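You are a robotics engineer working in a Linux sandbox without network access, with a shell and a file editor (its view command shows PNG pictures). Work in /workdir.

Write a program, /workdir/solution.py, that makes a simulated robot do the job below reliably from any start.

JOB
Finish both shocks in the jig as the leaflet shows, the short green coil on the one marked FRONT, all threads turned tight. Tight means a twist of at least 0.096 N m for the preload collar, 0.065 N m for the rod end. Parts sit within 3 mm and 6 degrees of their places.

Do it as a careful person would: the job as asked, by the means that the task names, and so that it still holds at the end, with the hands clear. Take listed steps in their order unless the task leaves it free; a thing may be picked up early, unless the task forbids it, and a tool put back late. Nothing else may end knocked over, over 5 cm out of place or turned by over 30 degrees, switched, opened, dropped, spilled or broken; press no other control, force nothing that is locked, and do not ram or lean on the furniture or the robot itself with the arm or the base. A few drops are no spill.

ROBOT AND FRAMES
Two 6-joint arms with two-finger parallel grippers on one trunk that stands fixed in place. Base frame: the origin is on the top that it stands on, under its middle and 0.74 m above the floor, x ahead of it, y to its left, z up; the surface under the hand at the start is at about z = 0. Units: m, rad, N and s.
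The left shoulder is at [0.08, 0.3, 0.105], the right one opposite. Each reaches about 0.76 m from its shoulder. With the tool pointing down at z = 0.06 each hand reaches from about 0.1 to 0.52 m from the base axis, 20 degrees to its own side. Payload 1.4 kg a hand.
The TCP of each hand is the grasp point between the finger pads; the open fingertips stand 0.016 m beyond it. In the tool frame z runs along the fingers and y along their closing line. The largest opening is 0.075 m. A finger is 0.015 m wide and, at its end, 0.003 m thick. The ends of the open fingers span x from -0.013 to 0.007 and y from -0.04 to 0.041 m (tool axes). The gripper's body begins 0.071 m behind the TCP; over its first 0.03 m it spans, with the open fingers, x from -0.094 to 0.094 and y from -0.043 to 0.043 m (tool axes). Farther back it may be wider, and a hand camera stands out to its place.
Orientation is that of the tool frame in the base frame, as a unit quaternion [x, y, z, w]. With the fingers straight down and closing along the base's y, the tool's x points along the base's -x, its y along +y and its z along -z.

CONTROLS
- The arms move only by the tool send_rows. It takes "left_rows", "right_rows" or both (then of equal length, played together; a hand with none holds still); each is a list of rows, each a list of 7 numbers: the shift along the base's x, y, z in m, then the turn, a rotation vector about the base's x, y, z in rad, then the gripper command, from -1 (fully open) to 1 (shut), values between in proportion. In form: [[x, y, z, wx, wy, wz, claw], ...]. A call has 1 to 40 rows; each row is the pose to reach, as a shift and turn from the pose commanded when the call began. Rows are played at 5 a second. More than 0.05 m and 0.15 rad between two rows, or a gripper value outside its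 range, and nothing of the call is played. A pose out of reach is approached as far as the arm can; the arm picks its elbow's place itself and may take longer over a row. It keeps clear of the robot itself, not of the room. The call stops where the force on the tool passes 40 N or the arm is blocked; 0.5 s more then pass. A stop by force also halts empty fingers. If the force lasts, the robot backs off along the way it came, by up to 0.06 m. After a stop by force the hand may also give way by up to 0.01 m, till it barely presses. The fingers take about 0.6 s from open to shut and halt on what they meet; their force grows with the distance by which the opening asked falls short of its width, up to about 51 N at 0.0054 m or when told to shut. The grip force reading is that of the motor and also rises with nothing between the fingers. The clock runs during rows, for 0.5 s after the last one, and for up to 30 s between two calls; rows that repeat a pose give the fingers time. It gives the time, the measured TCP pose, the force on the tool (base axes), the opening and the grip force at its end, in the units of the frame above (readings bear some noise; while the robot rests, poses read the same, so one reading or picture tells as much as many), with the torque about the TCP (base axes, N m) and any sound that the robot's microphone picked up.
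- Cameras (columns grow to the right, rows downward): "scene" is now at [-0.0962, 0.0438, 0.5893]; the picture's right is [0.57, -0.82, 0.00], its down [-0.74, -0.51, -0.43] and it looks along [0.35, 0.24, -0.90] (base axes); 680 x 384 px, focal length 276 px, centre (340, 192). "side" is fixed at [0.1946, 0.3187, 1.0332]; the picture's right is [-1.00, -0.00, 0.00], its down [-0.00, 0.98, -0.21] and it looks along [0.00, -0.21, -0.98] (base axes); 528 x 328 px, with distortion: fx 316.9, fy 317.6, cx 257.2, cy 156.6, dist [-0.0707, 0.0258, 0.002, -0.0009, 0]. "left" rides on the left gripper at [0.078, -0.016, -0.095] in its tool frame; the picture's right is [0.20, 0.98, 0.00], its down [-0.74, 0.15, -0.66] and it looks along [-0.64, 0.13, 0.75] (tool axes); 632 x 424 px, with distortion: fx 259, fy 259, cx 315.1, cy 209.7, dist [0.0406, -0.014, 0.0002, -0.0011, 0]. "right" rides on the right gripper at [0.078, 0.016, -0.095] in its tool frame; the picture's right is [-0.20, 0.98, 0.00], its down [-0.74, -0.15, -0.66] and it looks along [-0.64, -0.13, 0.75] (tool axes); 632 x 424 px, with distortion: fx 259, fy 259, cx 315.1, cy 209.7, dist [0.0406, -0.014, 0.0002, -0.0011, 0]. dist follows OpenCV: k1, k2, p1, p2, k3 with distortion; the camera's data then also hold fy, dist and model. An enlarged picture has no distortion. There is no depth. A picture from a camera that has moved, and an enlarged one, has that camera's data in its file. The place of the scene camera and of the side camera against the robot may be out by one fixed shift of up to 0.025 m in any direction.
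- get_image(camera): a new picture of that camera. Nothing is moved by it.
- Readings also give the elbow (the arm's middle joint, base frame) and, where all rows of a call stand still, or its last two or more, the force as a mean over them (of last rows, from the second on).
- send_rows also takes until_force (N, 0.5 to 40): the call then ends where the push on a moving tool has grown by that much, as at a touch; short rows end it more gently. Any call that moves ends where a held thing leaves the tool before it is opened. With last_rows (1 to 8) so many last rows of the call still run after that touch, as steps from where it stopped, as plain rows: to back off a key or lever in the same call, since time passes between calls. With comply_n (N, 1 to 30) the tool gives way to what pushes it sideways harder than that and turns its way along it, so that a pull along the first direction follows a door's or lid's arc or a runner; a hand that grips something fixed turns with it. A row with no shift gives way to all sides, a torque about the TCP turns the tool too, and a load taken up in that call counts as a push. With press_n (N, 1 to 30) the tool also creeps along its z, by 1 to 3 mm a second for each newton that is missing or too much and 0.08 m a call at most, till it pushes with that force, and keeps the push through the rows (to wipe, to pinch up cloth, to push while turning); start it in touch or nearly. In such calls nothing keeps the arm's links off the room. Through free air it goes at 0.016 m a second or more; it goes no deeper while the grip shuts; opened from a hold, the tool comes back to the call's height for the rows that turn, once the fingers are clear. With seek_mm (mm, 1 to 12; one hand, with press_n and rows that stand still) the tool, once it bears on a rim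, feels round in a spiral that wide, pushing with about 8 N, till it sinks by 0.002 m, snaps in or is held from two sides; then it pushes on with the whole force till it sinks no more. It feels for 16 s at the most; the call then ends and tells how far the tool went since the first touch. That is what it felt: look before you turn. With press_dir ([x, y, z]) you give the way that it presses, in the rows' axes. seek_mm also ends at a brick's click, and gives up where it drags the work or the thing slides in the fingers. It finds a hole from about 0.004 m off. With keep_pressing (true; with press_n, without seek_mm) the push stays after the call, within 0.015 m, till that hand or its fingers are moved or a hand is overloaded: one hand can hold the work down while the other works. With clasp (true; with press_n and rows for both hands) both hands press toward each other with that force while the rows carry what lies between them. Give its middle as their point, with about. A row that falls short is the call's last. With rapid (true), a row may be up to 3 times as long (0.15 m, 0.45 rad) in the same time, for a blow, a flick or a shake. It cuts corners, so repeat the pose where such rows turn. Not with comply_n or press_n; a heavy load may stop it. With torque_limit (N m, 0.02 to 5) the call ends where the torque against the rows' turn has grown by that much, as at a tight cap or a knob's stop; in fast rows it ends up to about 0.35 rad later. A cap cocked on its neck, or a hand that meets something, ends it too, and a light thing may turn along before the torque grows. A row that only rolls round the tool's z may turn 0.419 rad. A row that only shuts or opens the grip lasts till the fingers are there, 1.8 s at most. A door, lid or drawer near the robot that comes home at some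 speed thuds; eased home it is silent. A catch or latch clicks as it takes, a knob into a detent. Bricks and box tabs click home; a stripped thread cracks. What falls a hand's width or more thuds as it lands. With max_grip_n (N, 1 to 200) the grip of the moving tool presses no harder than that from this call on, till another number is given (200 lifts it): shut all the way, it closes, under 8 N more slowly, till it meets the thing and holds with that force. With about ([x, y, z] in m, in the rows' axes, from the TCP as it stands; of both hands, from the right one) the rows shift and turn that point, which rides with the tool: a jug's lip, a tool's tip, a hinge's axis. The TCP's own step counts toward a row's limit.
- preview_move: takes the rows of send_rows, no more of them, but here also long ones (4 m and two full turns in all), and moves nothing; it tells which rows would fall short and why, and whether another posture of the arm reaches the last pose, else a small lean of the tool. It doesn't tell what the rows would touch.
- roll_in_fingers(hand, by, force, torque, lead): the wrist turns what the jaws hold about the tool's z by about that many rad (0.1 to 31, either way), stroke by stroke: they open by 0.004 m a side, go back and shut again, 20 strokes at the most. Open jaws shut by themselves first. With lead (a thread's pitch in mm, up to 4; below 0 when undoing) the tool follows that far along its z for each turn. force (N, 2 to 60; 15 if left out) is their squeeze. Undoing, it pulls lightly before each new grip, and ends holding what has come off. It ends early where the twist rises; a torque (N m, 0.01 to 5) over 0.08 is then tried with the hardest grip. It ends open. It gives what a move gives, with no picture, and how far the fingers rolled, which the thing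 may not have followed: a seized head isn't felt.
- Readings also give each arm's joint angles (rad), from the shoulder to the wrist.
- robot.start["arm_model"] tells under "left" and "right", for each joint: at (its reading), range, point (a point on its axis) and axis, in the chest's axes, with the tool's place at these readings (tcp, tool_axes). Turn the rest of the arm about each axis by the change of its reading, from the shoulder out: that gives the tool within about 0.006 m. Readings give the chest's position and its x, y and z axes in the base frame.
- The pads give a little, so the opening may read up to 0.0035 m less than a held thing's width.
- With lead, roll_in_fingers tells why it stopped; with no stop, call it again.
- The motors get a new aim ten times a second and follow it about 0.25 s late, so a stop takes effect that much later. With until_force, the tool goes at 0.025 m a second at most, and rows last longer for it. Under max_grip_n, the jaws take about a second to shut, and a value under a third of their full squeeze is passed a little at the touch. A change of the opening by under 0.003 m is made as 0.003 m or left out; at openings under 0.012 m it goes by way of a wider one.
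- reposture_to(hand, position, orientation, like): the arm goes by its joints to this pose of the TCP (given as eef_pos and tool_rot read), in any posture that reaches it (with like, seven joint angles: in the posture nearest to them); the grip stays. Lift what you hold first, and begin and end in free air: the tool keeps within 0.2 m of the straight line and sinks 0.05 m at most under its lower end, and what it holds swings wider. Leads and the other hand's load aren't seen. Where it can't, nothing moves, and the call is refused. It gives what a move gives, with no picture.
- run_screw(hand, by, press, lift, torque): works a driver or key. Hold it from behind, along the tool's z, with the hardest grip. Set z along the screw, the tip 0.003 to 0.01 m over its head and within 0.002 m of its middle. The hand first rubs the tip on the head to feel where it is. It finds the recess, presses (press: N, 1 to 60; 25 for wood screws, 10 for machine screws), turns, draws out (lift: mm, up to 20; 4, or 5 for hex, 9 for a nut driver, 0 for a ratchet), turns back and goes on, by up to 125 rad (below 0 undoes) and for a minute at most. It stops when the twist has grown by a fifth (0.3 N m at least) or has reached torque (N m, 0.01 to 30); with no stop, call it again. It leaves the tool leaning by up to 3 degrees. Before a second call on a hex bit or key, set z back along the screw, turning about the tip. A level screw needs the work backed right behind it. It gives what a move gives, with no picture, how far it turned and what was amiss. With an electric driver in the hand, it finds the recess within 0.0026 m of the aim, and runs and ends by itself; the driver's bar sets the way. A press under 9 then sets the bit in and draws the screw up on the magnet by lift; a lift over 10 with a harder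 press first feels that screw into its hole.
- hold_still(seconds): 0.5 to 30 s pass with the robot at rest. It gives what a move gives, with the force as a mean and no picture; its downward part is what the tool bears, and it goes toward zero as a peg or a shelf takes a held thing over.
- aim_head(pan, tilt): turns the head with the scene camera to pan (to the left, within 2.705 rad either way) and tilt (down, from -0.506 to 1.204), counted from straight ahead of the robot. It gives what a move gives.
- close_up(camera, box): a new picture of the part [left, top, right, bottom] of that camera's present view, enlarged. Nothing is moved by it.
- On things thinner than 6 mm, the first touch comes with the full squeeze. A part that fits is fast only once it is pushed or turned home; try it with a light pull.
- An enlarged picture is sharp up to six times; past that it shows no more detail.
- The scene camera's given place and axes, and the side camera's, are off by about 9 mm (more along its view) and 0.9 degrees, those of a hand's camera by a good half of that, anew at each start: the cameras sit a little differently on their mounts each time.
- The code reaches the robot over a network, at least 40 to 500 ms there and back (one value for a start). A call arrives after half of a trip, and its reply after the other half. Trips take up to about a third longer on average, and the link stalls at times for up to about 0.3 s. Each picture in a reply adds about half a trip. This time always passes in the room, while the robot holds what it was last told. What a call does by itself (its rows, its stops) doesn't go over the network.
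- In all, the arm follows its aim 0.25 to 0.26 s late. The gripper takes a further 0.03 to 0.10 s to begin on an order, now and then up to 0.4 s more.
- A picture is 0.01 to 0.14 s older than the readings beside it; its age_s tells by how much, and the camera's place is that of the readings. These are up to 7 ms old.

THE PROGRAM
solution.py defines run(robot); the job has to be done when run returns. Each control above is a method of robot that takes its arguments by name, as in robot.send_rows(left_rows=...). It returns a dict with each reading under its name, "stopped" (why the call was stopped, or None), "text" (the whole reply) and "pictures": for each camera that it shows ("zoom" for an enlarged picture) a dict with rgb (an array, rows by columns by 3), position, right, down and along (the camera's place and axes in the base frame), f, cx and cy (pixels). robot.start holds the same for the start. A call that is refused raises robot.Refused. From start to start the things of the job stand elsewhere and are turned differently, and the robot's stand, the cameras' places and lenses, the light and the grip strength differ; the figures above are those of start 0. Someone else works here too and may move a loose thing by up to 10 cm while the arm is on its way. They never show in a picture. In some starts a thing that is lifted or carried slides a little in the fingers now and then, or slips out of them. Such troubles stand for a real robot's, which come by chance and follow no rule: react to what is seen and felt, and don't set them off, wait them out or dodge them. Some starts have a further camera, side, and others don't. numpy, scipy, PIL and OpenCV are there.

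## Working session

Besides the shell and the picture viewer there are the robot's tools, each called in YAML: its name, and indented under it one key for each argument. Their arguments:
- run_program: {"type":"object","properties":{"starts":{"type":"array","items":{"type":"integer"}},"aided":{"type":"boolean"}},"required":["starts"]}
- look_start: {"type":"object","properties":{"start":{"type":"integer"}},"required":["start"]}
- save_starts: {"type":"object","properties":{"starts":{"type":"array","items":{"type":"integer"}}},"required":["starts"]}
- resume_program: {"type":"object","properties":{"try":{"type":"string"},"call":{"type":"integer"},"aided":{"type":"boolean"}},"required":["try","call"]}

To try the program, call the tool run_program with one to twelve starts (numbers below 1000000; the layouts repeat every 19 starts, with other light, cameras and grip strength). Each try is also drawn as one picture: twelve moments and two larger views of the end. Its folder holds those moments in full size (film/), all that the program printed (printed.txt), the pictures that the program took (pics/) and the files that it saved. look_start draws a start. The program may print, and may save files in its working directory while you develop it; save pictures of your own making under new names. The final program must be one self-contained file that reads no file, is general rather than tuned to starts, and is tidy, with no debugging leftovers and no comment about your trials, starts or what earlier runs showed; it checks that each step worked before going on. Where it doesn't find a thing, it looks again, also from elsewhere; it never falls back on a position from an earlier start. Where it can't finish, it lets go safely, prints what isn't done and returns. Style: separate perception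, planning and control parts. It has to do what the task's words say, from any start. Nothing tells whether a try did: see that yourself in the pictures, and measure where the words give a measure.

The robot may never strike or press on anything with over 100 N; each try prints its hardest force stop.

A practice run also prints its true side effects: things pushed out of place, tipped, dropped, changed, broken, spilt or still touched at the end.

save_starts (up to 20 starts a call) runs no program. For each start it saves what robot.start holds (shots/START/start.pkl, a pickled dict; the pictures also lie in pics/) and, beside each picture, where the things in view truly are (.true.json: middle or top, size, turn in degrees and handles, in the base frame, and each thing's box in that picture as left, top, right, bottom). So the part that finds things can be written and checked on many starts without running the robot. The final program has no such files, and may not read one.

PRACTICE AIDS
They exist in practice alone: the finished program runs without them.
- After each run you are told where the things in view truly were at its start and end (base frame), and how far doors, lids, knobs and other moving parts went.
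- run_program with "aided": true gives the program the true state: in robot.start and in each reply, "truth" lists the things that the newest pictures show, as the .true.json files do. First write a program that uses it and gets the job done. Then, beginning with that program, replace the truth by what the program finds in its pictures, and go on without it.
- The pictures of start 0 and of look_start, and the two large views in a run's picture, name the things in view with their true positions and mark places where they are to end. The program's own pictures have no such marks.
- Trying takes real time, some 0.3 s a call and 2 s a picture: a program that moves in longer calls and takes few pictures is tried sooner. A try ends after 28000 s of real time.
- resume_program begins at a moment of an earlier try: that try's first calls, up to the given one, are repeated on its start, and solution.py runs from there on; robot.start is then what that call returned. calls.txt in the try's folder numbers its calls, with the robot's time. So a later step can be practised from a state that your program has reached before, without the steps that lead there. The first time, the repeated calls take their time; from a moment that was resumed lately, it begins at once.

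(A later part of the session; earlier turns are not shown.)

```bash
cd /workdir && ls && wc -l src/*.py *.py
```

```text
col.py
dev0.py
devtail.py
dv.py
e1.py
e2.py
e3.py
fits.pkl
kin.py
ld.py
mk.sh
mont.py
pics
runs
shots
solution.py
src
start0
t1.py
t10.py
t2.py
t3.py
t4.py
t5.py
t6.py
t7.py
t8.py
t9.py
tab.py
v
x1.py
x2.py
x3.py
x4.py
x5.py
x6.py
x7.py
xbase.py
xjob.py
xtruth.py
   185 src/a_geometry.py
   169 src/b_shapes.py
   233 src/c_vision.py
   110 src/d_calib.py
   126 src/f_plan.py
   271 src/g_task.py
   165 src/h_arm.py
   201 src/i_job.py
    56 col.py
    25 dev0.py
    40 devtail.py
    47 dv.py
    40 e1.py
    30 e2.py
    24 e3.py
    38 kin.py
     6 ld.py
    14 mont.py
  1577 solution.py
    17 t1.py
    33 t10.py
    19 t2.py
    44 t3.py
    14 t4.py
    38 t5.py
    42 t6.py
    15 t7.py
    27 t8.py
    22 t9.py
    13 tab.py
    17 x1.py
    14 x2.py
    19 x3.py
    31 x4.py
    22 x5.py
    30 x6.py
     6 x7.py
    96 xbase.py
    56 xjob.py
    15 xtruth.py
  3947 total
```

```bash
cd /workdir && cat src/a_geometry.py src/b_shapes.py
```

```text
"""Assemble two model-car shocks in a jig: collars, coils, spring cups, rod ends."""
import itertools

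import cv2
import numpy as np
from scipy.optimize import least_squares
from scipy.spatial import ConvexHull
from scipy.spatial.transform import Rotation

MM = 0.001
DEG = np.pi / 180
X, Y, Z = np.eye(3)

# =============================================================================
# Geometry: a pose is a 4 x 4 matrix
# =============================================================================


def norm(v):
    return float(np.sqrt(np.dot(v, v)))


def unit(v):
    return v / np.maximum(np.linalg.norm(v, axis=-1, keepdims=True), 1e-12)


def skew(v):
    return np.array([[0, -v[2], v[1]], [v[2], 0, -v[0]], [-v[1], v[0], 0]])


def rotation(vector):
    angle = norm(vector)
    if angle < 1e-12:
        return np.eye(3)
    k = skew(vector) / angle
    return np.eye(3) + np.sin(angle) * k + (1 - np.cos(angle)) * k @ k


def rotation_vector(matrix):
    axis = 0.5 * (matrix - matrix.T)[(2, 0, 1), (1, 2, 0)]
    sine, cosine = norm(axis), 0.5 * (np.trace(matrix[:3, :3]) - 1)
    if cosine < -0.99:
        return Rotation.from_matrix(matrix[:3, :3]).as_rotvec()
    return axis * (np.arctan2(sine, cosine) / sine if sine > 1e-9 else 1.0)


def swing(a, b):
    """The shortest rotation vector that takes direction a to direction b."""
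    axis = np.cross(a, b)
    return unit(axis) * np.arctan2(norm(axis), np.dot(a, b))


def make_pose(position=(0, 0, 0), turn=(0, 0, 0)):
    pose = np.eye(4)
    pose[:3, :3] = turn if np.ndim(turn) == 2 else rotation(turn)
    pose[:3, 3] = position
    return pose


def inverse(pose):
    return make_pose(-pose[:3, 3] @ pose[:3, :3], pose[:3, :3].T)


def transform(pose, points):
    return np.asarray(points) @ pose[:3, :3].T + pose[:3, 3]


def moved(pose, shift=(0, 0, 0), turn=(0, 0, 0), about=None):
    """The pose after a turn about a point (its own origin by default) and a shift."""
    about = pose[:3, 3] if about is None else about
    matrix = rotation(turn)
    return make_pose(about + matrix @ (pose[:3, 3] - about) + shift, matrix @ pose[:3, :3])


def difference(goal, pose):
    """The shift and turn, as six numbers, that take pose to goal."""
    return np.r_[goal[:3, 3] - pose[:3, 3], rotation_vector(goal[:3, :3] @ pose[:3, :3].T)]


def straight(start, goal, shift, turn):
    """Poses from start to goal, in equal steps of at most that shift and turn."""
    change = difference(goal, start)
    count = 1 + int(max(norm(change[:3]) / shift, norm(change[3:]) / turn))
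    return [moved(start, *(share * change).reshape(2, 3)) for share in np.linspace(0, 1, count + 1)]


def spun(angles):
    """A stack of poses turned about z."""
    return np.array([make_pose(turn=angle * Z) for angle in angles])


def cube(centre, half):
    return centre + half * np.array(list(itertools.product((-1, 1), repeat=3)))


def ramp(value, zero, one):
    return np.clip((value - zero) / (one - zero), 0, 1)


class Lathe:
    """A solid of revolution. Its outline runs counter-clockwise as (radius, height, material) in mm."""

    def __init__(self, *outline):
        self.outline = MM * np.array([corner[:2] for corner in outline], float)
        self.materials = np.array([corner[2] for corner in outline[:-1]])

    def contours(self, eye, spacing):
        """Points and tangents along the rims and the silhouette lines."""
        points, tangents = [], []
        for radius, height in np.unique(self.outline, axis=0):
            if radius > 0:
                angle = np.linspace(0, 2 * np.pi, max(12, int(2 * np.pi * radius / spacing)), endpoint=False)
                points.append(np.c_[radius * np.cos(angle), radius * np.sin(angle), 0 * angle + height])
                tangents.append(np.c_[-np.sin(angle), np.cos(angle), 0 * angle])
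        for (r0, z0), (r1, z1) in zip(self.outline, self.outline[1:]):
            cosine = (r0 + (r1 - r0) * (eye[2] - z0) / (z1 - z0)) / max(norm(eye[:2]), 1e-9) if z1 != z0 else 2
            for side in (-1, 1) if abs(cosine) < 1 else ():
                angle = np.arctan2(eye[1], eye[0]) + side * np.arccos(cosine)
                out = np.array([np.cos(angle), np.sin(angle), 0])
                line, tangent = sample_line(r0 * out + z0 * Z, r1 * out + z1 * Z, spacing)
                points.append(line)
                tangents.append(tangent)
        return np.vstack(points), np.vstack(tangents)

    def cast(self, eye, rays):
        """Distance and material of the first hit of each ray."""
        (r0, z0), (r1, z1) = self.outline[:-1].T[..., None], self.outline[1:].T[..., None]
        flat = z1 == z0
        slope = (r1 - r0) / np.where(flat, 1, z1 - z0)
        base, gain = r0 + slope * (eye[2] - z0), slope * rays[:, 2]
        across, along = (rays[:, :2] ** 2).sum(1), rays[:, :2] @ eye[:2]
        a, b, c = across - gain ** 2, along - base * gain, eye[:2] @ eye[:2] - base ** 2
        with np.errstate(invalid="ignore", divide="ignore"):
            t = (z0 - eye[2]) / rays[:, 2]
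            radius = np.sqrt(eye[:2] @ eye[:2] + 2 * t * along + t * t * across)
            depth = np.where(flat & (t > 0) & ((radius - r0) * (radius - r1) <= 0), t, np.inf)
            for side in (-1, 1):
                t = (side * np.sqrt(b * b - a * c) - b) / a
                height = eye[2] + t * rays[:, 2]
                depth = np.where(~flat & (t > 0) & ((height - z0) * (height - z1) <= 0) & (t < depth), t, depth)
        return depth.min(0), self.materials[depth.argmin(0)]


class Block:
    """The convex hull of corners given in mm."""

    def __init__(self, corners, material):
        self.corners = MM * np.array(corners, float)
        self.material = material
        hull = ConvexHull(self.corners)
        self.planes = np.unique(hull.equations.round(9), axis=0)
        self.edges = [np.intersect1d(hull.simplices[i], hull.simplices[j])
                      for i, others in enumerate(hull.neighbors) for j in others
                      if i < j and hull.equations[i, :3] @ hull.equations[j, :3] < 0.995]

    def contours(self, eye, spacing):
        lines = [sample_line(*self.corners[edge], spacing) for edge in self.edges]
        return np.vstack([line for line, _ in lines]), np.vstack([tangent for _, tangent in lines])

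    def cast(self, eye, rays):
        slope = rays @ self.planes[:, :3].T
        t = -(self.planes[:, :3] @ eye + self.planes[:, 3]) / np.where(slope == 0, 1e-12, slope)
        enter, leave = np.where(slope < 0, t, 0).max(1), np.where(slope >= 0, t, np.inf).min(1)
        return np.where(enter < leave, enter, np.inf), np.full(len(rays), self.material)


def sample_line(start, end, spacing):
    count = max(1, int(norm(end - start) / spacing))
    share = (np.arange(count)[:, None] + 0.5) / count
    return start + share * (end - start), np.tile(unit(end - start), (count, 1))


def placed(shape, pose):
    """A shape is a list of (solid, pose); this gives it in the frame that pose is given in."""
    return [(solid, pose @ own) for solid, own in shape]


def cast(shape, eye, rays):
    depth, material = np.full(len(rays), np.inf), np.zeros(len(rays), int)
    for solid, pose in shape:
        distance, kind = solid.cast((eye - pose[:3, 3]) @ pose[:3, :3], rays @ pose[:3, :3])
        nearer = distance < depth
        depth[nearer], material[nearer] = distance[nearer], kind[nearer]
    return depth, material


# =============================================================================
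# The shapes of the kit and of the fingers
# =============================================================================

NOTHING, METAL, WOOD, WHITE_WALL, WHITE, BRASS, BLACK, GREEN, ORANGE, BLUE, RED = range(11)
ORIGIN = np.eye(4)


def box_shape(half_x, half_y, height, material):
    corners = itertools.product((-half_x, half_x), (-half_y, half_y), (0, height))
    return [(Block(list(corners), material), ORIGIN)]


class Kind:
    """A kind of loose part. Its frame lies in its lower face, with z up its axis as it is mounted."""

    def __init__(self, name, material, radius, height, shape):
        self.name, self.material, self.shape = name, material, shape
        self.radius, self.height = radius * MM, height * MM


class Coil(Kind):
    """A coil spring: its shape is its envelope, and its wire runs round both ends and along a helix."""

    def __init__(self, name, material, height, turns, wire=1.0, mean=12.0, shrink=0.98):
        envelope = Lathe((0, 0, material), (13, 0, material), (13, height, material), (0, height))
        super().__init__(name, material, 13, height, [(envelope, ORIGIN)])
        self.lead = (height - 2 * wire) * MM / turns
        angle = 2 * np.pi * np.arange(-1 + 1 / 64, turns + 1, 1 / 32)
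        rising = (angle > 0) & (angle < 2 * np.pi * turns)
        radius = mean * MM * np.where(rising, shrink, 1)
        self.wire = np.c_[radius * np.cos(angle), radius * np.sin(angle),
                          wire * MM + self.lead * np.clip(angle / (2 * np.pi), 0, turns)]


COLLAR = Kind("preload collar", RED, 15, 9, [(Lathe(
    (11, 0.3, RED), (14.5, 0.3, RED), (14.85, 0.6, RED), (14.85, 8.5, RED), (14.5, 8.8, RED), (10, 8.8, RED),
    (10, 2, RED), (11, 0.3)), ORIGIN)])
GREEN_COIL = Coil("short green coil", GREEN, 68, 7)
ORANGE_COIL = Coil("long orange coil", ORANGE, 84, 9)
CUP = Kind("spring cup", WHITE, 14, 12, [(Lathe(
    (2.37, 0, METAL), (9, 0, METAL), (9, 3.3, METAL), (14, 3.3, WHITE_WALL), (14, 8.97, WHITE), (2.37, 12, METAL),
    (2.37, 0)), ORIGIN)])
EYE_HEIGHT = 20.7 * MM
ROD_END = Kind("rod end", BLACK, 7, 28, [
    (Lathe((0, 0, BLACK), (5.8, 0, BLACK), (5.8, 10.2, BLACK), (3.35, 15.5, BLACK), (0, 15.5)), ORIGIN),
    (Lathe((0, -4.5, BRASS), (3.1, -4.5, BRASS), (3.1, -4.3, BLACK), (5.5, -4.3, BLACK), (6.95, -2.9, BLACK),
           (6.95, 2.9, BLACK), (5.5, 4.3, BLACK), (3.1, 4.3, BRASS), (3.1, 4.5, BRASS), (0, 4.5)),
     make_pose(EYE_HEIGHT * Z, np.pi / 2 * X))])
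COILS = (GREEN_COIL, ORANGE_COIL)


def lowest_point(kind, pose):
    return min(own[2, 3] + (solid.outline @ (-norm(own[:2, 2]), own[2, 2])).min()
               for solid, own in placed(kind.shape, pose))


class Shock:
    """One of the two shock bodies, with its measures in the jig's frame."""

    def __init__(self, name, y, body_top, tip, coil):
        self.name, self.body_top, self.tip = name, body_top * MM, tip * MM
        self.frame = make_pose((0, y * MM, 0))
        self.solid = Lathe((0, 24, BLUE), (12.77, 24, BLUE), (12.77, 31.05, BLUE), (11.9, 31.95, BLUE),
                           (9.8, 31.95, BRASS), (9.8, body_top, BRASS), (6.46, body_top + 3, BLACK),
                           (6.46, body_top + 7.95, BLACK), (2.85, body_top + 11.7, BLACK), (2, body_top + 11.7, METAL),
                           (2, tip - 0.7, METAL), (1.3, tip, METAL), (0, tip))
        self.seats = {COLLAR: 32 * MM, coil: 41 * MM, CUP: 37.9 * MM + coil.height, ROD_END: 49.9 * MM + coil.height}


FRONT, REAR = SHOCKS = Shock("FRONT", 42.1, 75.9, 125.1, GREEN_COIL), Shock("REAR", -42.1, 89.9, 141.0, ORANGE_COIL)
JIG = box_shape(23.55, 71.7, 24, METAL) + [(shock.solid, shock.frame) for shock in SHOCKS]
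BOARD = box_shape(50, 61.9, 8, WOOD)

MAX_GAP = 75 * MM
FINGERTIP = 16 * MM
FINGER_SECTIONS = np.array([  # z, the ends in x, and the inner and outer face in y, in mm
    (16, -5, 7, 0, 2.8), (-11.3, -28.9, 7.1, 0.76, 7.66), (-56, -62.1, 7.4, 3.57, 26.2)])
FINGER_BLOCKS = [
    (Block([(x, side * y, z) for z, *ends in pair for x in ends[:2] for y in ends[2:]], BLACK), side)
    for side in (-1, 1) for pair in zip(FINGER_SECTIONS, FINGER_SECTIONS[1:])]
PALM = [(Block([(x, y, z) for x, z in ((10, -56), (-38, -24), (-100, -24), (-100, -80), (10, -80))
                for y in (-90, 90)], METAL), ORIGIN)]


def finger_shape(gap):
    return [(block, make_pose((0, side * gap / 2, 0))) for block, side in FINGER_BLOCKS]


# =============================================================================
# The arm's kinematics
# =============================================================================

JOINTS = [0, 1, 3, 4, 5, 6]


def axis_rotations(axis, angles):
    k = skew(axis)
    return np.eye(3) + np.sin(angles)[..., None, None] * k + (1 - np.cos(angles))[..., None, None] * (k @ k)


class Kinematics:
    """Closed-form kinematics: azimuth, three pitch joints, a sideways joint and a roll."""

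    def __init__(self, model, chest):
        points, axes = np.array(model["point"])[JOINTS] + chest, np.array(model["axis"])[JOINTS]
        tool = make_pose(model["tcp"] + chest, Rotation.from_matrix(np.transpose(model["tool_axes"])).as_matrix())
        wrist = points[4] + axes[4] * ((points[5] - points[4]) @ axes[4])
        self.base = np.r_[points[0, :2], points[1, 2]]
        self.reach_offset = norm((points[1] - points[0])[:2])
        self.lengths = np.linalg.norm(np.diff([*points[1:4], wrist], axis=0), axis=1)
        self.tool_offset = (tool[:3, 3] - wrist) @ tool[:3, :3]
        joints = self.joints(tool)
        signs = np.sign((self.links(joints)[2] * axes).sum(1))
        limits = joints + signs * (np.array(model["range"])[JOINTS].T - np.array(model["at"])[JOINTS])
        self.lower, self.upper = limits.min(0), limits.max(0)

    def links(self, q):
        """The tool's pose, and a point and the direction of each joint's axis; q may be a stack."""
        pitches = np.cumsum(q[..., 1:4], axis=-1)
        plane = axis_rotations(Z, q[..., 0])
        out, across = plane[..., 0], plane[..., 1]
        points = [self.base + 0 * out, self.base + self.reach_offset * out]
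        for i, length in enumerate(self.lengths):
            pitch = pitches[..., i, None]
            points.append(points[-1] + length * (np.sin(pitch) * out + np.cos(pitch) * Z))
        wrist = plane @ axis_rotations(Y, pitches[..., 2]) @ axis_rotations(X, q[..., 4])
        tool = np.zeros((*q.shape[:-1], 4, 4))
        tool[..., :3, :3] = wrist @ axis_rotations(Z, q[..., 5])
        tool[..., :3, 3] = points[-1] + tool[..., :3, :3] @ self.tool_offset
        tool[..., 3, 3] = 1
        axes = [Z + 0 * out, across, across, across, wrist[..., 0], wrist[..., 2]]
        return tool, np.stack(points + points[-1:], -2), np.stack(axes, -2)

    def pose(self, q):
        return self.links(q)[0]

    def jacobian(self, q, about):
        _, points, axes = self.links(q)
        return np.c_[np.cross(axes, about - points), axes].T

    def joints(self, tool):
        """The joint angles for a pose or a stack of poses; NaN where it is out of reach."""
        wrist = tool[..., :3, 3] - tool[..., :3, :3] @ self.tool_offset - self.base
        azimuth = np.arctan2(wrist[..., 1], wrist[..., 0])
        local = axis_rotations(Z, -azimuth) @ tool[..., :3, :3]
        pitch = np.arctan2(local[..., 0, 2], local[..., 2, 2]) % (2 * np.pi)
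        upper_arm, forearm, hand = self.lengths
        out = np.hypot(wrist[..., 0], wrist[..., 1]) - self.reach_offset - hand * np.sin(pitch)
        up = wrist[..., 2] - hand * np.cos(pitch)
        with np.errstate(invalid="ignore"):
            elbow = np.arccos((out ** 2 + up ** 2 - upper_arm ** 2 - forearm ** 2) / (2 * upper_arm * forearm))
            sideways = -np.arcsin(local[..., 1, 2])
        shoulder = np.arctan2(out, up) - np.arctan2(forearm * np.sin(elbow), upper_arm + forearm * np.cos(elbow))
        roll = np.arctan2(local[..., 1, 0], local[..., 1, 1])
        return np.stack([azimuth, shoulder, elbow, pitch - shoulder - elbow, sideways, roll], -1)

    def margin(self, q):
        """How far the joints are from their ends and from the stretched elbow and wrist; -1 if out of reach."""
        keep_off = np.array([0, 0, 0.3, 0, 0.15, 0])
        return np.nan_to_num(np.minimum(q - self.lower - keep_off, self.upper - keep_off - q).min(-1), nan=-1)


def hand_axes(heading, pitch=0.0, lean=0.0):
    """Tool axes with the camera behind the fingers as seen along heading; pitch lifts the fingers forward."""
    return axis_rotations(Z, np.asarray(heading)) @ axis_rotations(X, np.asarray(lean)) @ axis_rotations(
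        Y, np.pi - np.asarray(pitch))
```

```bash
cd /workdir && cat src/c_vision.py src/d_calib.py
```

```text
# =============================================================================
# Perception: pictures, colours and fitting of known shapes to edges
# =============================================================================


class View:
    """An undistorted picture, scaled so that the table's grey is (1, 1, 1), and its camera's pose."""

    def __init__(self, picture, pose, grey):
        self.rgb = (picture["rgb"] / grey).astype(np.float32)
        self.focal = picture["f"]
        self.centre = np.array([picture["cx"], picture["cy"]]) - 0.5
        self.size = np.array(self.rgb.shape[1::-1])
        self.pose = pose
        self.hidden = []

    @property
    def eye(self):
        return self.pose[:3, 3]

    def project(self, points):
        local = (points - self.eye) @ self.pose[:3, :3]
        return self.focal * local[..., :2] / np.maximum(local[..., 2:], 1e-6) + self.centre

    def rays(self, pixels):
        flat = (np.asarray(pixels) - self.centre) / self.focal
        return unit(flat @ self.pose[:3, :2].T + self.pose[:3, 2])

    def on_level(self, pixels, height):
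        rays = self.rays(pixels)
        return self.eye + rays * (height - self.eye[2]) / np.minimum(rays[..., 2:], -1e-3)

    def contains(self, pixels, border=0):
        return ((pixels >= border) & (pixels <= self.size - 1 - border)).all(-1)

    def sample(self, pixels, image=None):
        pixels = np.asarray(pixels, np.float32)
        grid = pixels if pixels.ndim == 3 else pixels[None]
        values = cv2.remap(self.rgb if image is None else image, grid, None, cv2.INTER_LINEAR,
                           borderMode=cv2.BORDER_REPLICATE)
        return values if pixels.ndim == 3 else values[0]


PALE = (METAL, WHITE_WALL, WHITE)
HUES = {  # hue, its half width, and the saturations at which likeness is 0 and 1
    BLUE: (216, 22, 0.25, 0.7),
    RED: (0, 10, 0.3, 0.65),
    BRASS: (39, 14, 0.1, 0.35),
    GREEN: (127, 32, 0.12, 0.4),
    ORANGE: (22, 6, 0.3, 0.65),
    WOOD: (33, 7, 0.25, 0.45),
}


def likeness(material, rgb):
    """How much each colour of an image looks like the material: 0 not at all, 1 or more fully."""
    hue, saturation, value = np.moveaxis(cv2.cvtColor(np.ascontiguousarray(rgb), cv2.COLOR_RGB2HSV), -1, 0)
    if material == BLACK:
        return np.maximum(np.log(0.95 / (value + 0.03)) / 0.7 - 5 * np.maximum(saturation * value - 0.05, 0), 0)
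    if material in PALE:
        return ramp(saturation, 0.45, 0.3) * ramp(value, 0.15, 0.3)
    centre, width, dull, full = HUES[material]
    off = np.abs((hue - centre + 180) % 360 - 180)
    return (ramp(off, 1.5 * width, width) * ramp(value, 0.06, 0.15)
            * np.clip((saturation - dull) / (full - dull), 0, 1.3))


def visible_edges(view, shape, others, spacing):
    """Contour points of the shape at which the material changes, as (points, normals, materials).

    The normals lie in the picture and point away from the material that is named.
    """
    points, tangents = [], []
    for solid, pose in shape:
        own_points, own_tangents = solid.contours((view.eye - pose[:3, 3]) @ pose[:3, :3], spacing)
        points.append(transform(pose, own_points))
        tangents.append(own_tangents @ pose[:3, :3].T)
    points, tangents = np.vstack(points), np.vstack(tangents)
    inside = view.contains(view.project(points), 4)
    points, tangents = points[inside], tangents[inside]
    pixels = view.project(points)
    normals = unit(view.project(points + 0.1 * MM * tangents) - pixels) @ np.array([[0, 1], [-1, 0]])
    rays = view.rays(np.vstack([pixels + step * normals for step in (-0.3, 0.3, -2.5, 2.5)]))
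    depth, kind = (a.reshape(4, -1) for a in cast(shape, view.eye, rays))
    other_depth, other_kind = (a.reshape(4, -1) for a in cast(others, view.eye, rays))
    own = depth < other_depth
    kind = np.where(own, kind, other_kind)
    distance = np.linalg.norm(points - view.eye, axis=1)
    keep = ((depth[:2].max(0) > distance - 0.7 * MM) & (other_depth.min(0) > distance - 4 * MM) & own[:2].any(0)
            & (kind[0] != kind[1]) & (kind[0] == kind[2]) & (kind[1] == kind[3]))
    first = own[0] * kind[0] > own[1] * kind[1]
    return points[keep], np.where(first[:, None], normals, -normals)[keep], np.where(first, *kind[:2])[keep]


def find_edges(view, pixels, normals, materials, reach):
    """Search along each normal for the material's edge; gives its offset and a weight from 0 to 1."""
    steps = np.arange(-reach - 4, reach + 5)
    strips = view.sample(pixels[:, None] + steps[None, :, None] * normals[:, None])
    beside = normals[:, None, ::-1] * (1, -1)
    for side in (-1, 1):
        strips += view.sample(pixels[:, None] + side * beside + steps[None, :, None] * normals[:, None])
    strips = cv2.GaussianBlur(strips / 3, (5, 1), 0.7)
    slope = np.linalg.norm(strips[:, 2:] - strips[:, :-2], axis=2)
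    before, here, after = slope[:, 2:-4], slope[:, 3:-3], slope[:, 4:-2]
    quality = np.zeros_like(here)
    for material in np.unique(materials):
        rows = materials == material
        like = likeness(material, strips[rows])
        inner, outer = (like[:, 1:-7] + like[:, 2:-6]) / 2, (like[:, 6:-2] + like[:, 7:-1]) / 2
        if material in PALE:
            sharpness = (here - 2 * slope[:, :-6])[rows] / (strips[rows, 4:-4].max(2) + 0.3)
            contrast = ramp(sharpness, 0.005, 0.04) * (0.3 if material == METAL else 1)
        else:
            contrast = ramp(inner - outer, 0.03, 0.35) * ramp(here[rows], 0.03, 0.12)
        quality[rows] = ramp(inner, 0.2, 0.7) * contrast
    quality *= (here >= before) & (here >= after)
    strength = here ** np.where(np.isin(materials, PALE), 0.05, 0.3)[:, None]
    best = (quality * strength * np.exp(-0.8 * (steps[4:-4] / reach) ** 2)).argmax(1)
    rows = np.arange(len(best))
    before, here, after = before[rows, best], here[rows, best], after[rows, best]
    offset = best - reach + np.clip(0.5 * (after - before) / np.maximum(2 * here - before - after, 1e-6), -0.5, 0.5)
    return offset, quality[rows, best]


def edge_jacobian(view, points, normals, origin):
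    """How far each point moves along its normal in the picture for a shift and a turn about origin."""
    local = (points - view.eye) @ view.pose[:3, :3]
    slope = np.c_[normals, -(normals * local[:, :2]).sum(1) / local[:, 2]] * view.focal / local[:, 2:]
    slope = slope @ view.pose[:3, :3].T
    return np.c_[slope, np.cross(points - origin, slope)]


class Fit:
    """A fitted pose, the information matrix that the pictures gave, and the share of edges found."""

    def __init__(self, pose, information, support, count):
        self.pose, self.information, self.support, self.count = pose, information, support, count


def belief(shift, turn, axes=np.eye(3)):
    """The information matrix of a pose that is known to these standard deviations along and about the axes."""
    both = np.kron(np.eye(2), axes)
    return both / np.r_[shift * np.ones(3), turn * np.ones(3)] ** 2 @ both.T


def fit_shape(views, shape, pose, prior, others=(), reaches=(14, 8, 4, 3), expected=None):
    """Fit a shape's pose to the edges in the views.

    prior is the information matrix of the expected pose (the starting pose by default).
    shape may be a function of the view.
    """
    expected = pose if expected is None else expected
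    result = Fit(pose, np.zeros((6, 6)), 0.0, 0)
    for reach in reaches:
        rows = []
        for view in views:
            spacing = 5 * norm(pose[:3, 3] - view.eye) / view.focal
            solids = placed(shape(view) if callable(shape) else shape, pose)
            points, normals, materials = visible_edges(view, solids, [*others, *view.hidden], spacing)
            if len(points):
                offset, quality = find_edges(view, view.project(points), normals, materials, reach)
                rows.append(np.c_[edge_jacobian(view, points, normals, pose[:3, 3]), offset, quality, materials])
        if sum(map(len, rows)) < 8:
            return Fit(pose, np.zeros((6, 6)), 0.0, 0)
        rows = np.vstack(rows)
        jacobian, (offset, quality, materials) = rows[:, :6], rows[:, 6:].T
        step, pull = np.zeros(6), prior @ difference(expected, pose)
        for scale in np.geomspace(reach, max(0.6, reach / 8), 7):
            weight = quality / (1 + ((offset - jacobian @ step) / scale) ** 2) ** 2 / max(1.5, reach / 2) ** 2
            information = jacobian.T * weight @ jacobian
            step = np.linalg.solve(information + prior, jacobian.T @ (weight * offset) + pull)
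        pose = moved(pose, step[:3], step[3:])
        found = ((quality > 0.25) & (np.abs(offset - jacobian @ step) < 1.3))[materials != METAL]
        result = Fit(pose, information, found.sum() / max(len(found), 1), int(found.sum()))
    return result


class WireMap:
    """For each pixel of a view, the distance and the direction to the middle of the nearest wire of a coil."""

    def __init__(self, view, coil):
        self.view, self.coil = view, coil
        like = cv2.GaussianBlur(likeness(coil.material, view.rgb), (0, 0), 0.7)
        mask = (like > 0.5).astype(np.uint8)
        depth = cv2.distanceTransform(mask, cv2.DIST_L2, 5)
        ridge = (cv2.Laplacian(cv2.GaussianBlur(depth, (0, 0), 0.7), -1) < -0.4) & (depth > 0)
        distance = cv2.GaussianBlur(cv2.distanceTransform(1 - ridge.astype(np.uint8), cv2.DIST_L2, 5), (0, 0), 0.6)
        self.field = np.dstack([distance, *np.gradient(distance)[::-1]])

    def slide(self, pose, wire, prior, expected):
        """Pull the points of the wire, from this pose, onto the nearest wires in the picture."""
        view = self.view
        tolerance = max(1.0, 0.6 * MM * view.focal / norm(pose[:3, 3] - view.eye))
        expected = moved(pose, expected[:3, 3] - pose[:3, 3], swing(pose[:3, 2], expected[:3, 2]))
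        for scale in tolerance * np.geomspace(5, 1, 14):
            points = transform(pose, wire)
            found = view.sample(view.project(points), self.field)
            jacobian = edge_jacobian(view, points, unit(found[:, 1:]), pose[:3, 3])
            weight = 0.1 / (1 + (found[:, 0] / scale) ** 2) ** 2
            information = jacobian.T * weight @ jacobian
            pull = prior @ difference(expected, pose) - jacobian.T @ (weight * found[:, 0])
            pose = moved(pose, *1.3 * np.linalg.solve(information + prior, pull).reshape(2, 3))
        hits = found[:, 0] < tolerance
        return Fit(pose, information, hits.mean(), int(hits.sum()))

    def fit(self, pose, prior, others):
        """Fit the coil near pose, whatever its spin and even if it is a turn or two off along its axis."""
        view, points = self.view, transform(pose, self.coil.wire)
        depth = cast([*others, *view.hidden], view.eye, unit(points - view.eye))[0]
        wire = self.coil.wire[(depth > np.linalg.norm(points - view.eye, axis=1)) & view.contains(view.project(points))]
        if len(wire) < 40:
            return Fit(pose, np.zeros((6, 6)), 0.0, 0)
        best = best_fit(self.slide(start, wire, prior, pose) for start in pose @ spun(np.arange(6) * np.pi / 3))
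        for size in (1.0, 0.4):
            screws = [make_pose(turns * self.coil.lead * Z, 2 * np.pi * turns * Z)
                      for turns in size * np.array([-1.5, -1, -0.5, -0.25, 0, 0.25, 0.5, 1, 1.5])]
            best = best_fit(self.slide(best.pose @ screw, wire, prior, pose) for screw in screws)
        return best


def best_fit(fits):
    return max(fits, key=lambda fit: fit.support * fit.count / (fit.count + 10))


def fit_part(view, kind, starts, prior, others=()):
    """The best fit of a part from any of the starting poses."""
    if kind in COILS:
        wires = WireMap(view, kind)
        return best_fit(wires.fit(start, prior, others) for start in starts)
    reach = int(np.clip(4 * MM * view.focal / norm(starts[0][:3, 3] - view.eye), 8, 30))
    return best_fit(fit_shape([view], kind.shape, start, prior, others, (reach, reach * 2 // 3, 8, 4, 3, 3))
                    for start in starts)

# =============================================================================
# Perception: where the hands and their cameras truly are
# =============================================================================

LINK_MASSES = np.array([0, 1.4, 1.0, 0.47, 0.4, 0.7])


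class HandModel:
    """One arm's errors: its camera's mount (6), its joints' zeros (6) and their sag under gravity (6)."""

    SPREAD = np.r_[[5 * MM] * 3, [0.4 * DEG] * 3, np.array([1, 1, 1, 2.5, 2.5, 2.5]) * DEG,
                   np.array([0.01, 0.08, 0.08, 0.4, 0.4, 0.01]) * DEG]
    EXPECTED = np.r_[np.zeros(12), np.array([0, 0.03, 0.03, 0.6, 0.9, 0]) * DEG]
    PLAY = np.array([1.5, 1.0, 1.0, 2.0, 2.5, 2.5]) / 1000

    def __init__(self, kinematics, mount):
        self.kinematics, self.nominal_mount = kinematics, mount
        self.errors = self.EXPECTED.copy()
        self.play = np.zeros(6)

    @property
    def mount(self):
        return moved(self.nominal_mount, self.errors[:3], self.errors[3:6])

    def gravity_torques(self, q):
        tool, points, axes = self.kinematics.links(q)
        centres = np.vstack([(points[:4] + points[1:5]) / 2, points[4:] + np.outer((0.02, 0.07), tool[:3, 2])])
        levers = np.triu(np.tile(LINK_MASSES, (6, 1)))
        levers = levers @ centres - levers.sum(1)[:, None] * points
        return 9.81 * (axes[:, 1] * levers[:, 0] - axes[:, 0] * levers[:, 1])

    def offsets(self, q):
        """The true joint angles less the read ones."""
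        return self.errors[6:12] + self.errors[12:] * self.gravity_torques(q) + self.play

    def camera(self, q):
        return self.kinematics.pose(q + self.offsets(q)) @ self.mount

    def sensitivity(self, q, about):
        """The camera's shift (taken at the point about) and turn for a change in each of the errors."""
        true = q + self.offsets(q)
        tool, joints = self.kinematics.pose(true), self.kinematics.jacobian(true, about)
        axes, lever = tool[:3, :3], about - (tool @ self.mount)[:3, 3]
        mount = np.block([[axes, -skew(lever) @ axes], [0 * axes, axes]])
        return np.c_[mount, joints, joints * self.gravity_torques(q)]


class Calibration:
    """Fits both arms' errors and the jig's place to every sighting of the jig and of the fingers."""

    def __init__(self, hands):
        self.hands = hands
        self.jig = None
        self.sightings = []
        self.mounts = {}

    def add_fingers(self, hand, fit):
        """fit is that of the fingers in the tool's frame, seen from the nominal mount."""
        mount = inverse(fit.pose) @ hand.nominal_mount
        to_origin = np.block([[np.eye(3), skew(mount[:3, 3])], [np.zeros((3, 3)), np.eye(3)]])
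        hand.errors[:6] = difference(mount, hand.nominal_mount)
        self.mounts[hand] = hand.errors[:6].copy(), to_origin.T @ fit.information @ to_origin

    def add_jig(self, hand, q, camera, fit):
        if self.jig is None:
            self.jig = make_pose(fit.pose[:3, 3] * (1, 1, 0))
        noise = np.linalg.inv(fit.information + np.eye(6)) + np.diag([0.1 * MM] * 3 + [0.03 * DEG] * 3) ** 2
        self.sightings = [s for s in self.sightings if s[0] is not hand or np.abs(s[1] - q).max() > 0.05]
        self.sightings.append((hand, q, inverse(camera) @ fit.pose, noise))
        plays = [each.play for each in self.hands]
        for each in self.hands:
            each.play = np.zeros(6)
        for _ in range(3 if len(self.sightings) < 10 else 1):
            self.improve()
        residual, slope, covariance = self.compare(*self.sightings[-1])
        for each, play in zip(self.hands, plays):
            each.play = play
        hand.play = hand.PLAY ** 2 * (slope[:, 6:12].T @ np.linalg.solve(covariance, residual))

    def compare(self, hand, q, seen, noise):
        slope = hand.sensitivity(q, self.jig[:3, 3])
        covariance = noise + slope[:, 6:12] * hand.PLAY ** 2 @ slope[:, 6:12].T
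        return difference(self.jig, hand.camera(q) @ seen), slope, covariance

    def improve(self):
        """One Gauss-Newton step; the unknowns are the jig's x, y and heading, then each hand's errors."""
        size = len(HandModel.SPREAD)
        first = {hand: 3 + size * i for i, hand in enumerate(self.hands)}
        normal = np.diag(np.r_[1.0, 1.0, 1.0, np.tile(HandModel.SPREAD ** -2, len(self.hands))])
        gradient = normal @ np.concatenate([np.zeros(3)] + [hand.EXPECTED - hand.errors for hand in self.hands])
        for hand, (errors, information) in self.mounts.items():
            block = slice(first[hand], first[hand] + 6)
            normal[block, block] += information
            gradient[block] += information @ (errors - hand.errors[:6])
        for hand, *sighting in self.sightings:
            residual, slope, covariance = self.compare(hand, *sighting)
            jacobian = np.zeros((6, len(normal)))
            jacobian[(0, 1, 5), (0, 1, 2)] = -1
            jacobian[:, first[hand]:first[hand] + size] = slope
            weight = np.linalg.inv(covariance)
            if len(self.sightings) >= 10:
                weight /= np.sqrt(1 + residual @ weight @ residual / 40)
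            normal += jacobian.T @ weight @ jacobian
            gradient += jacobian.T @ weight @ residual
        step = np.linalg.solve(normal, gradient)
        self.jig = moved(self.jig, (*step[:2], 0), step[2] * Z)
        for hand in self.hands:
            hand.errors += step[first[hand]:first[hand] + size]
```

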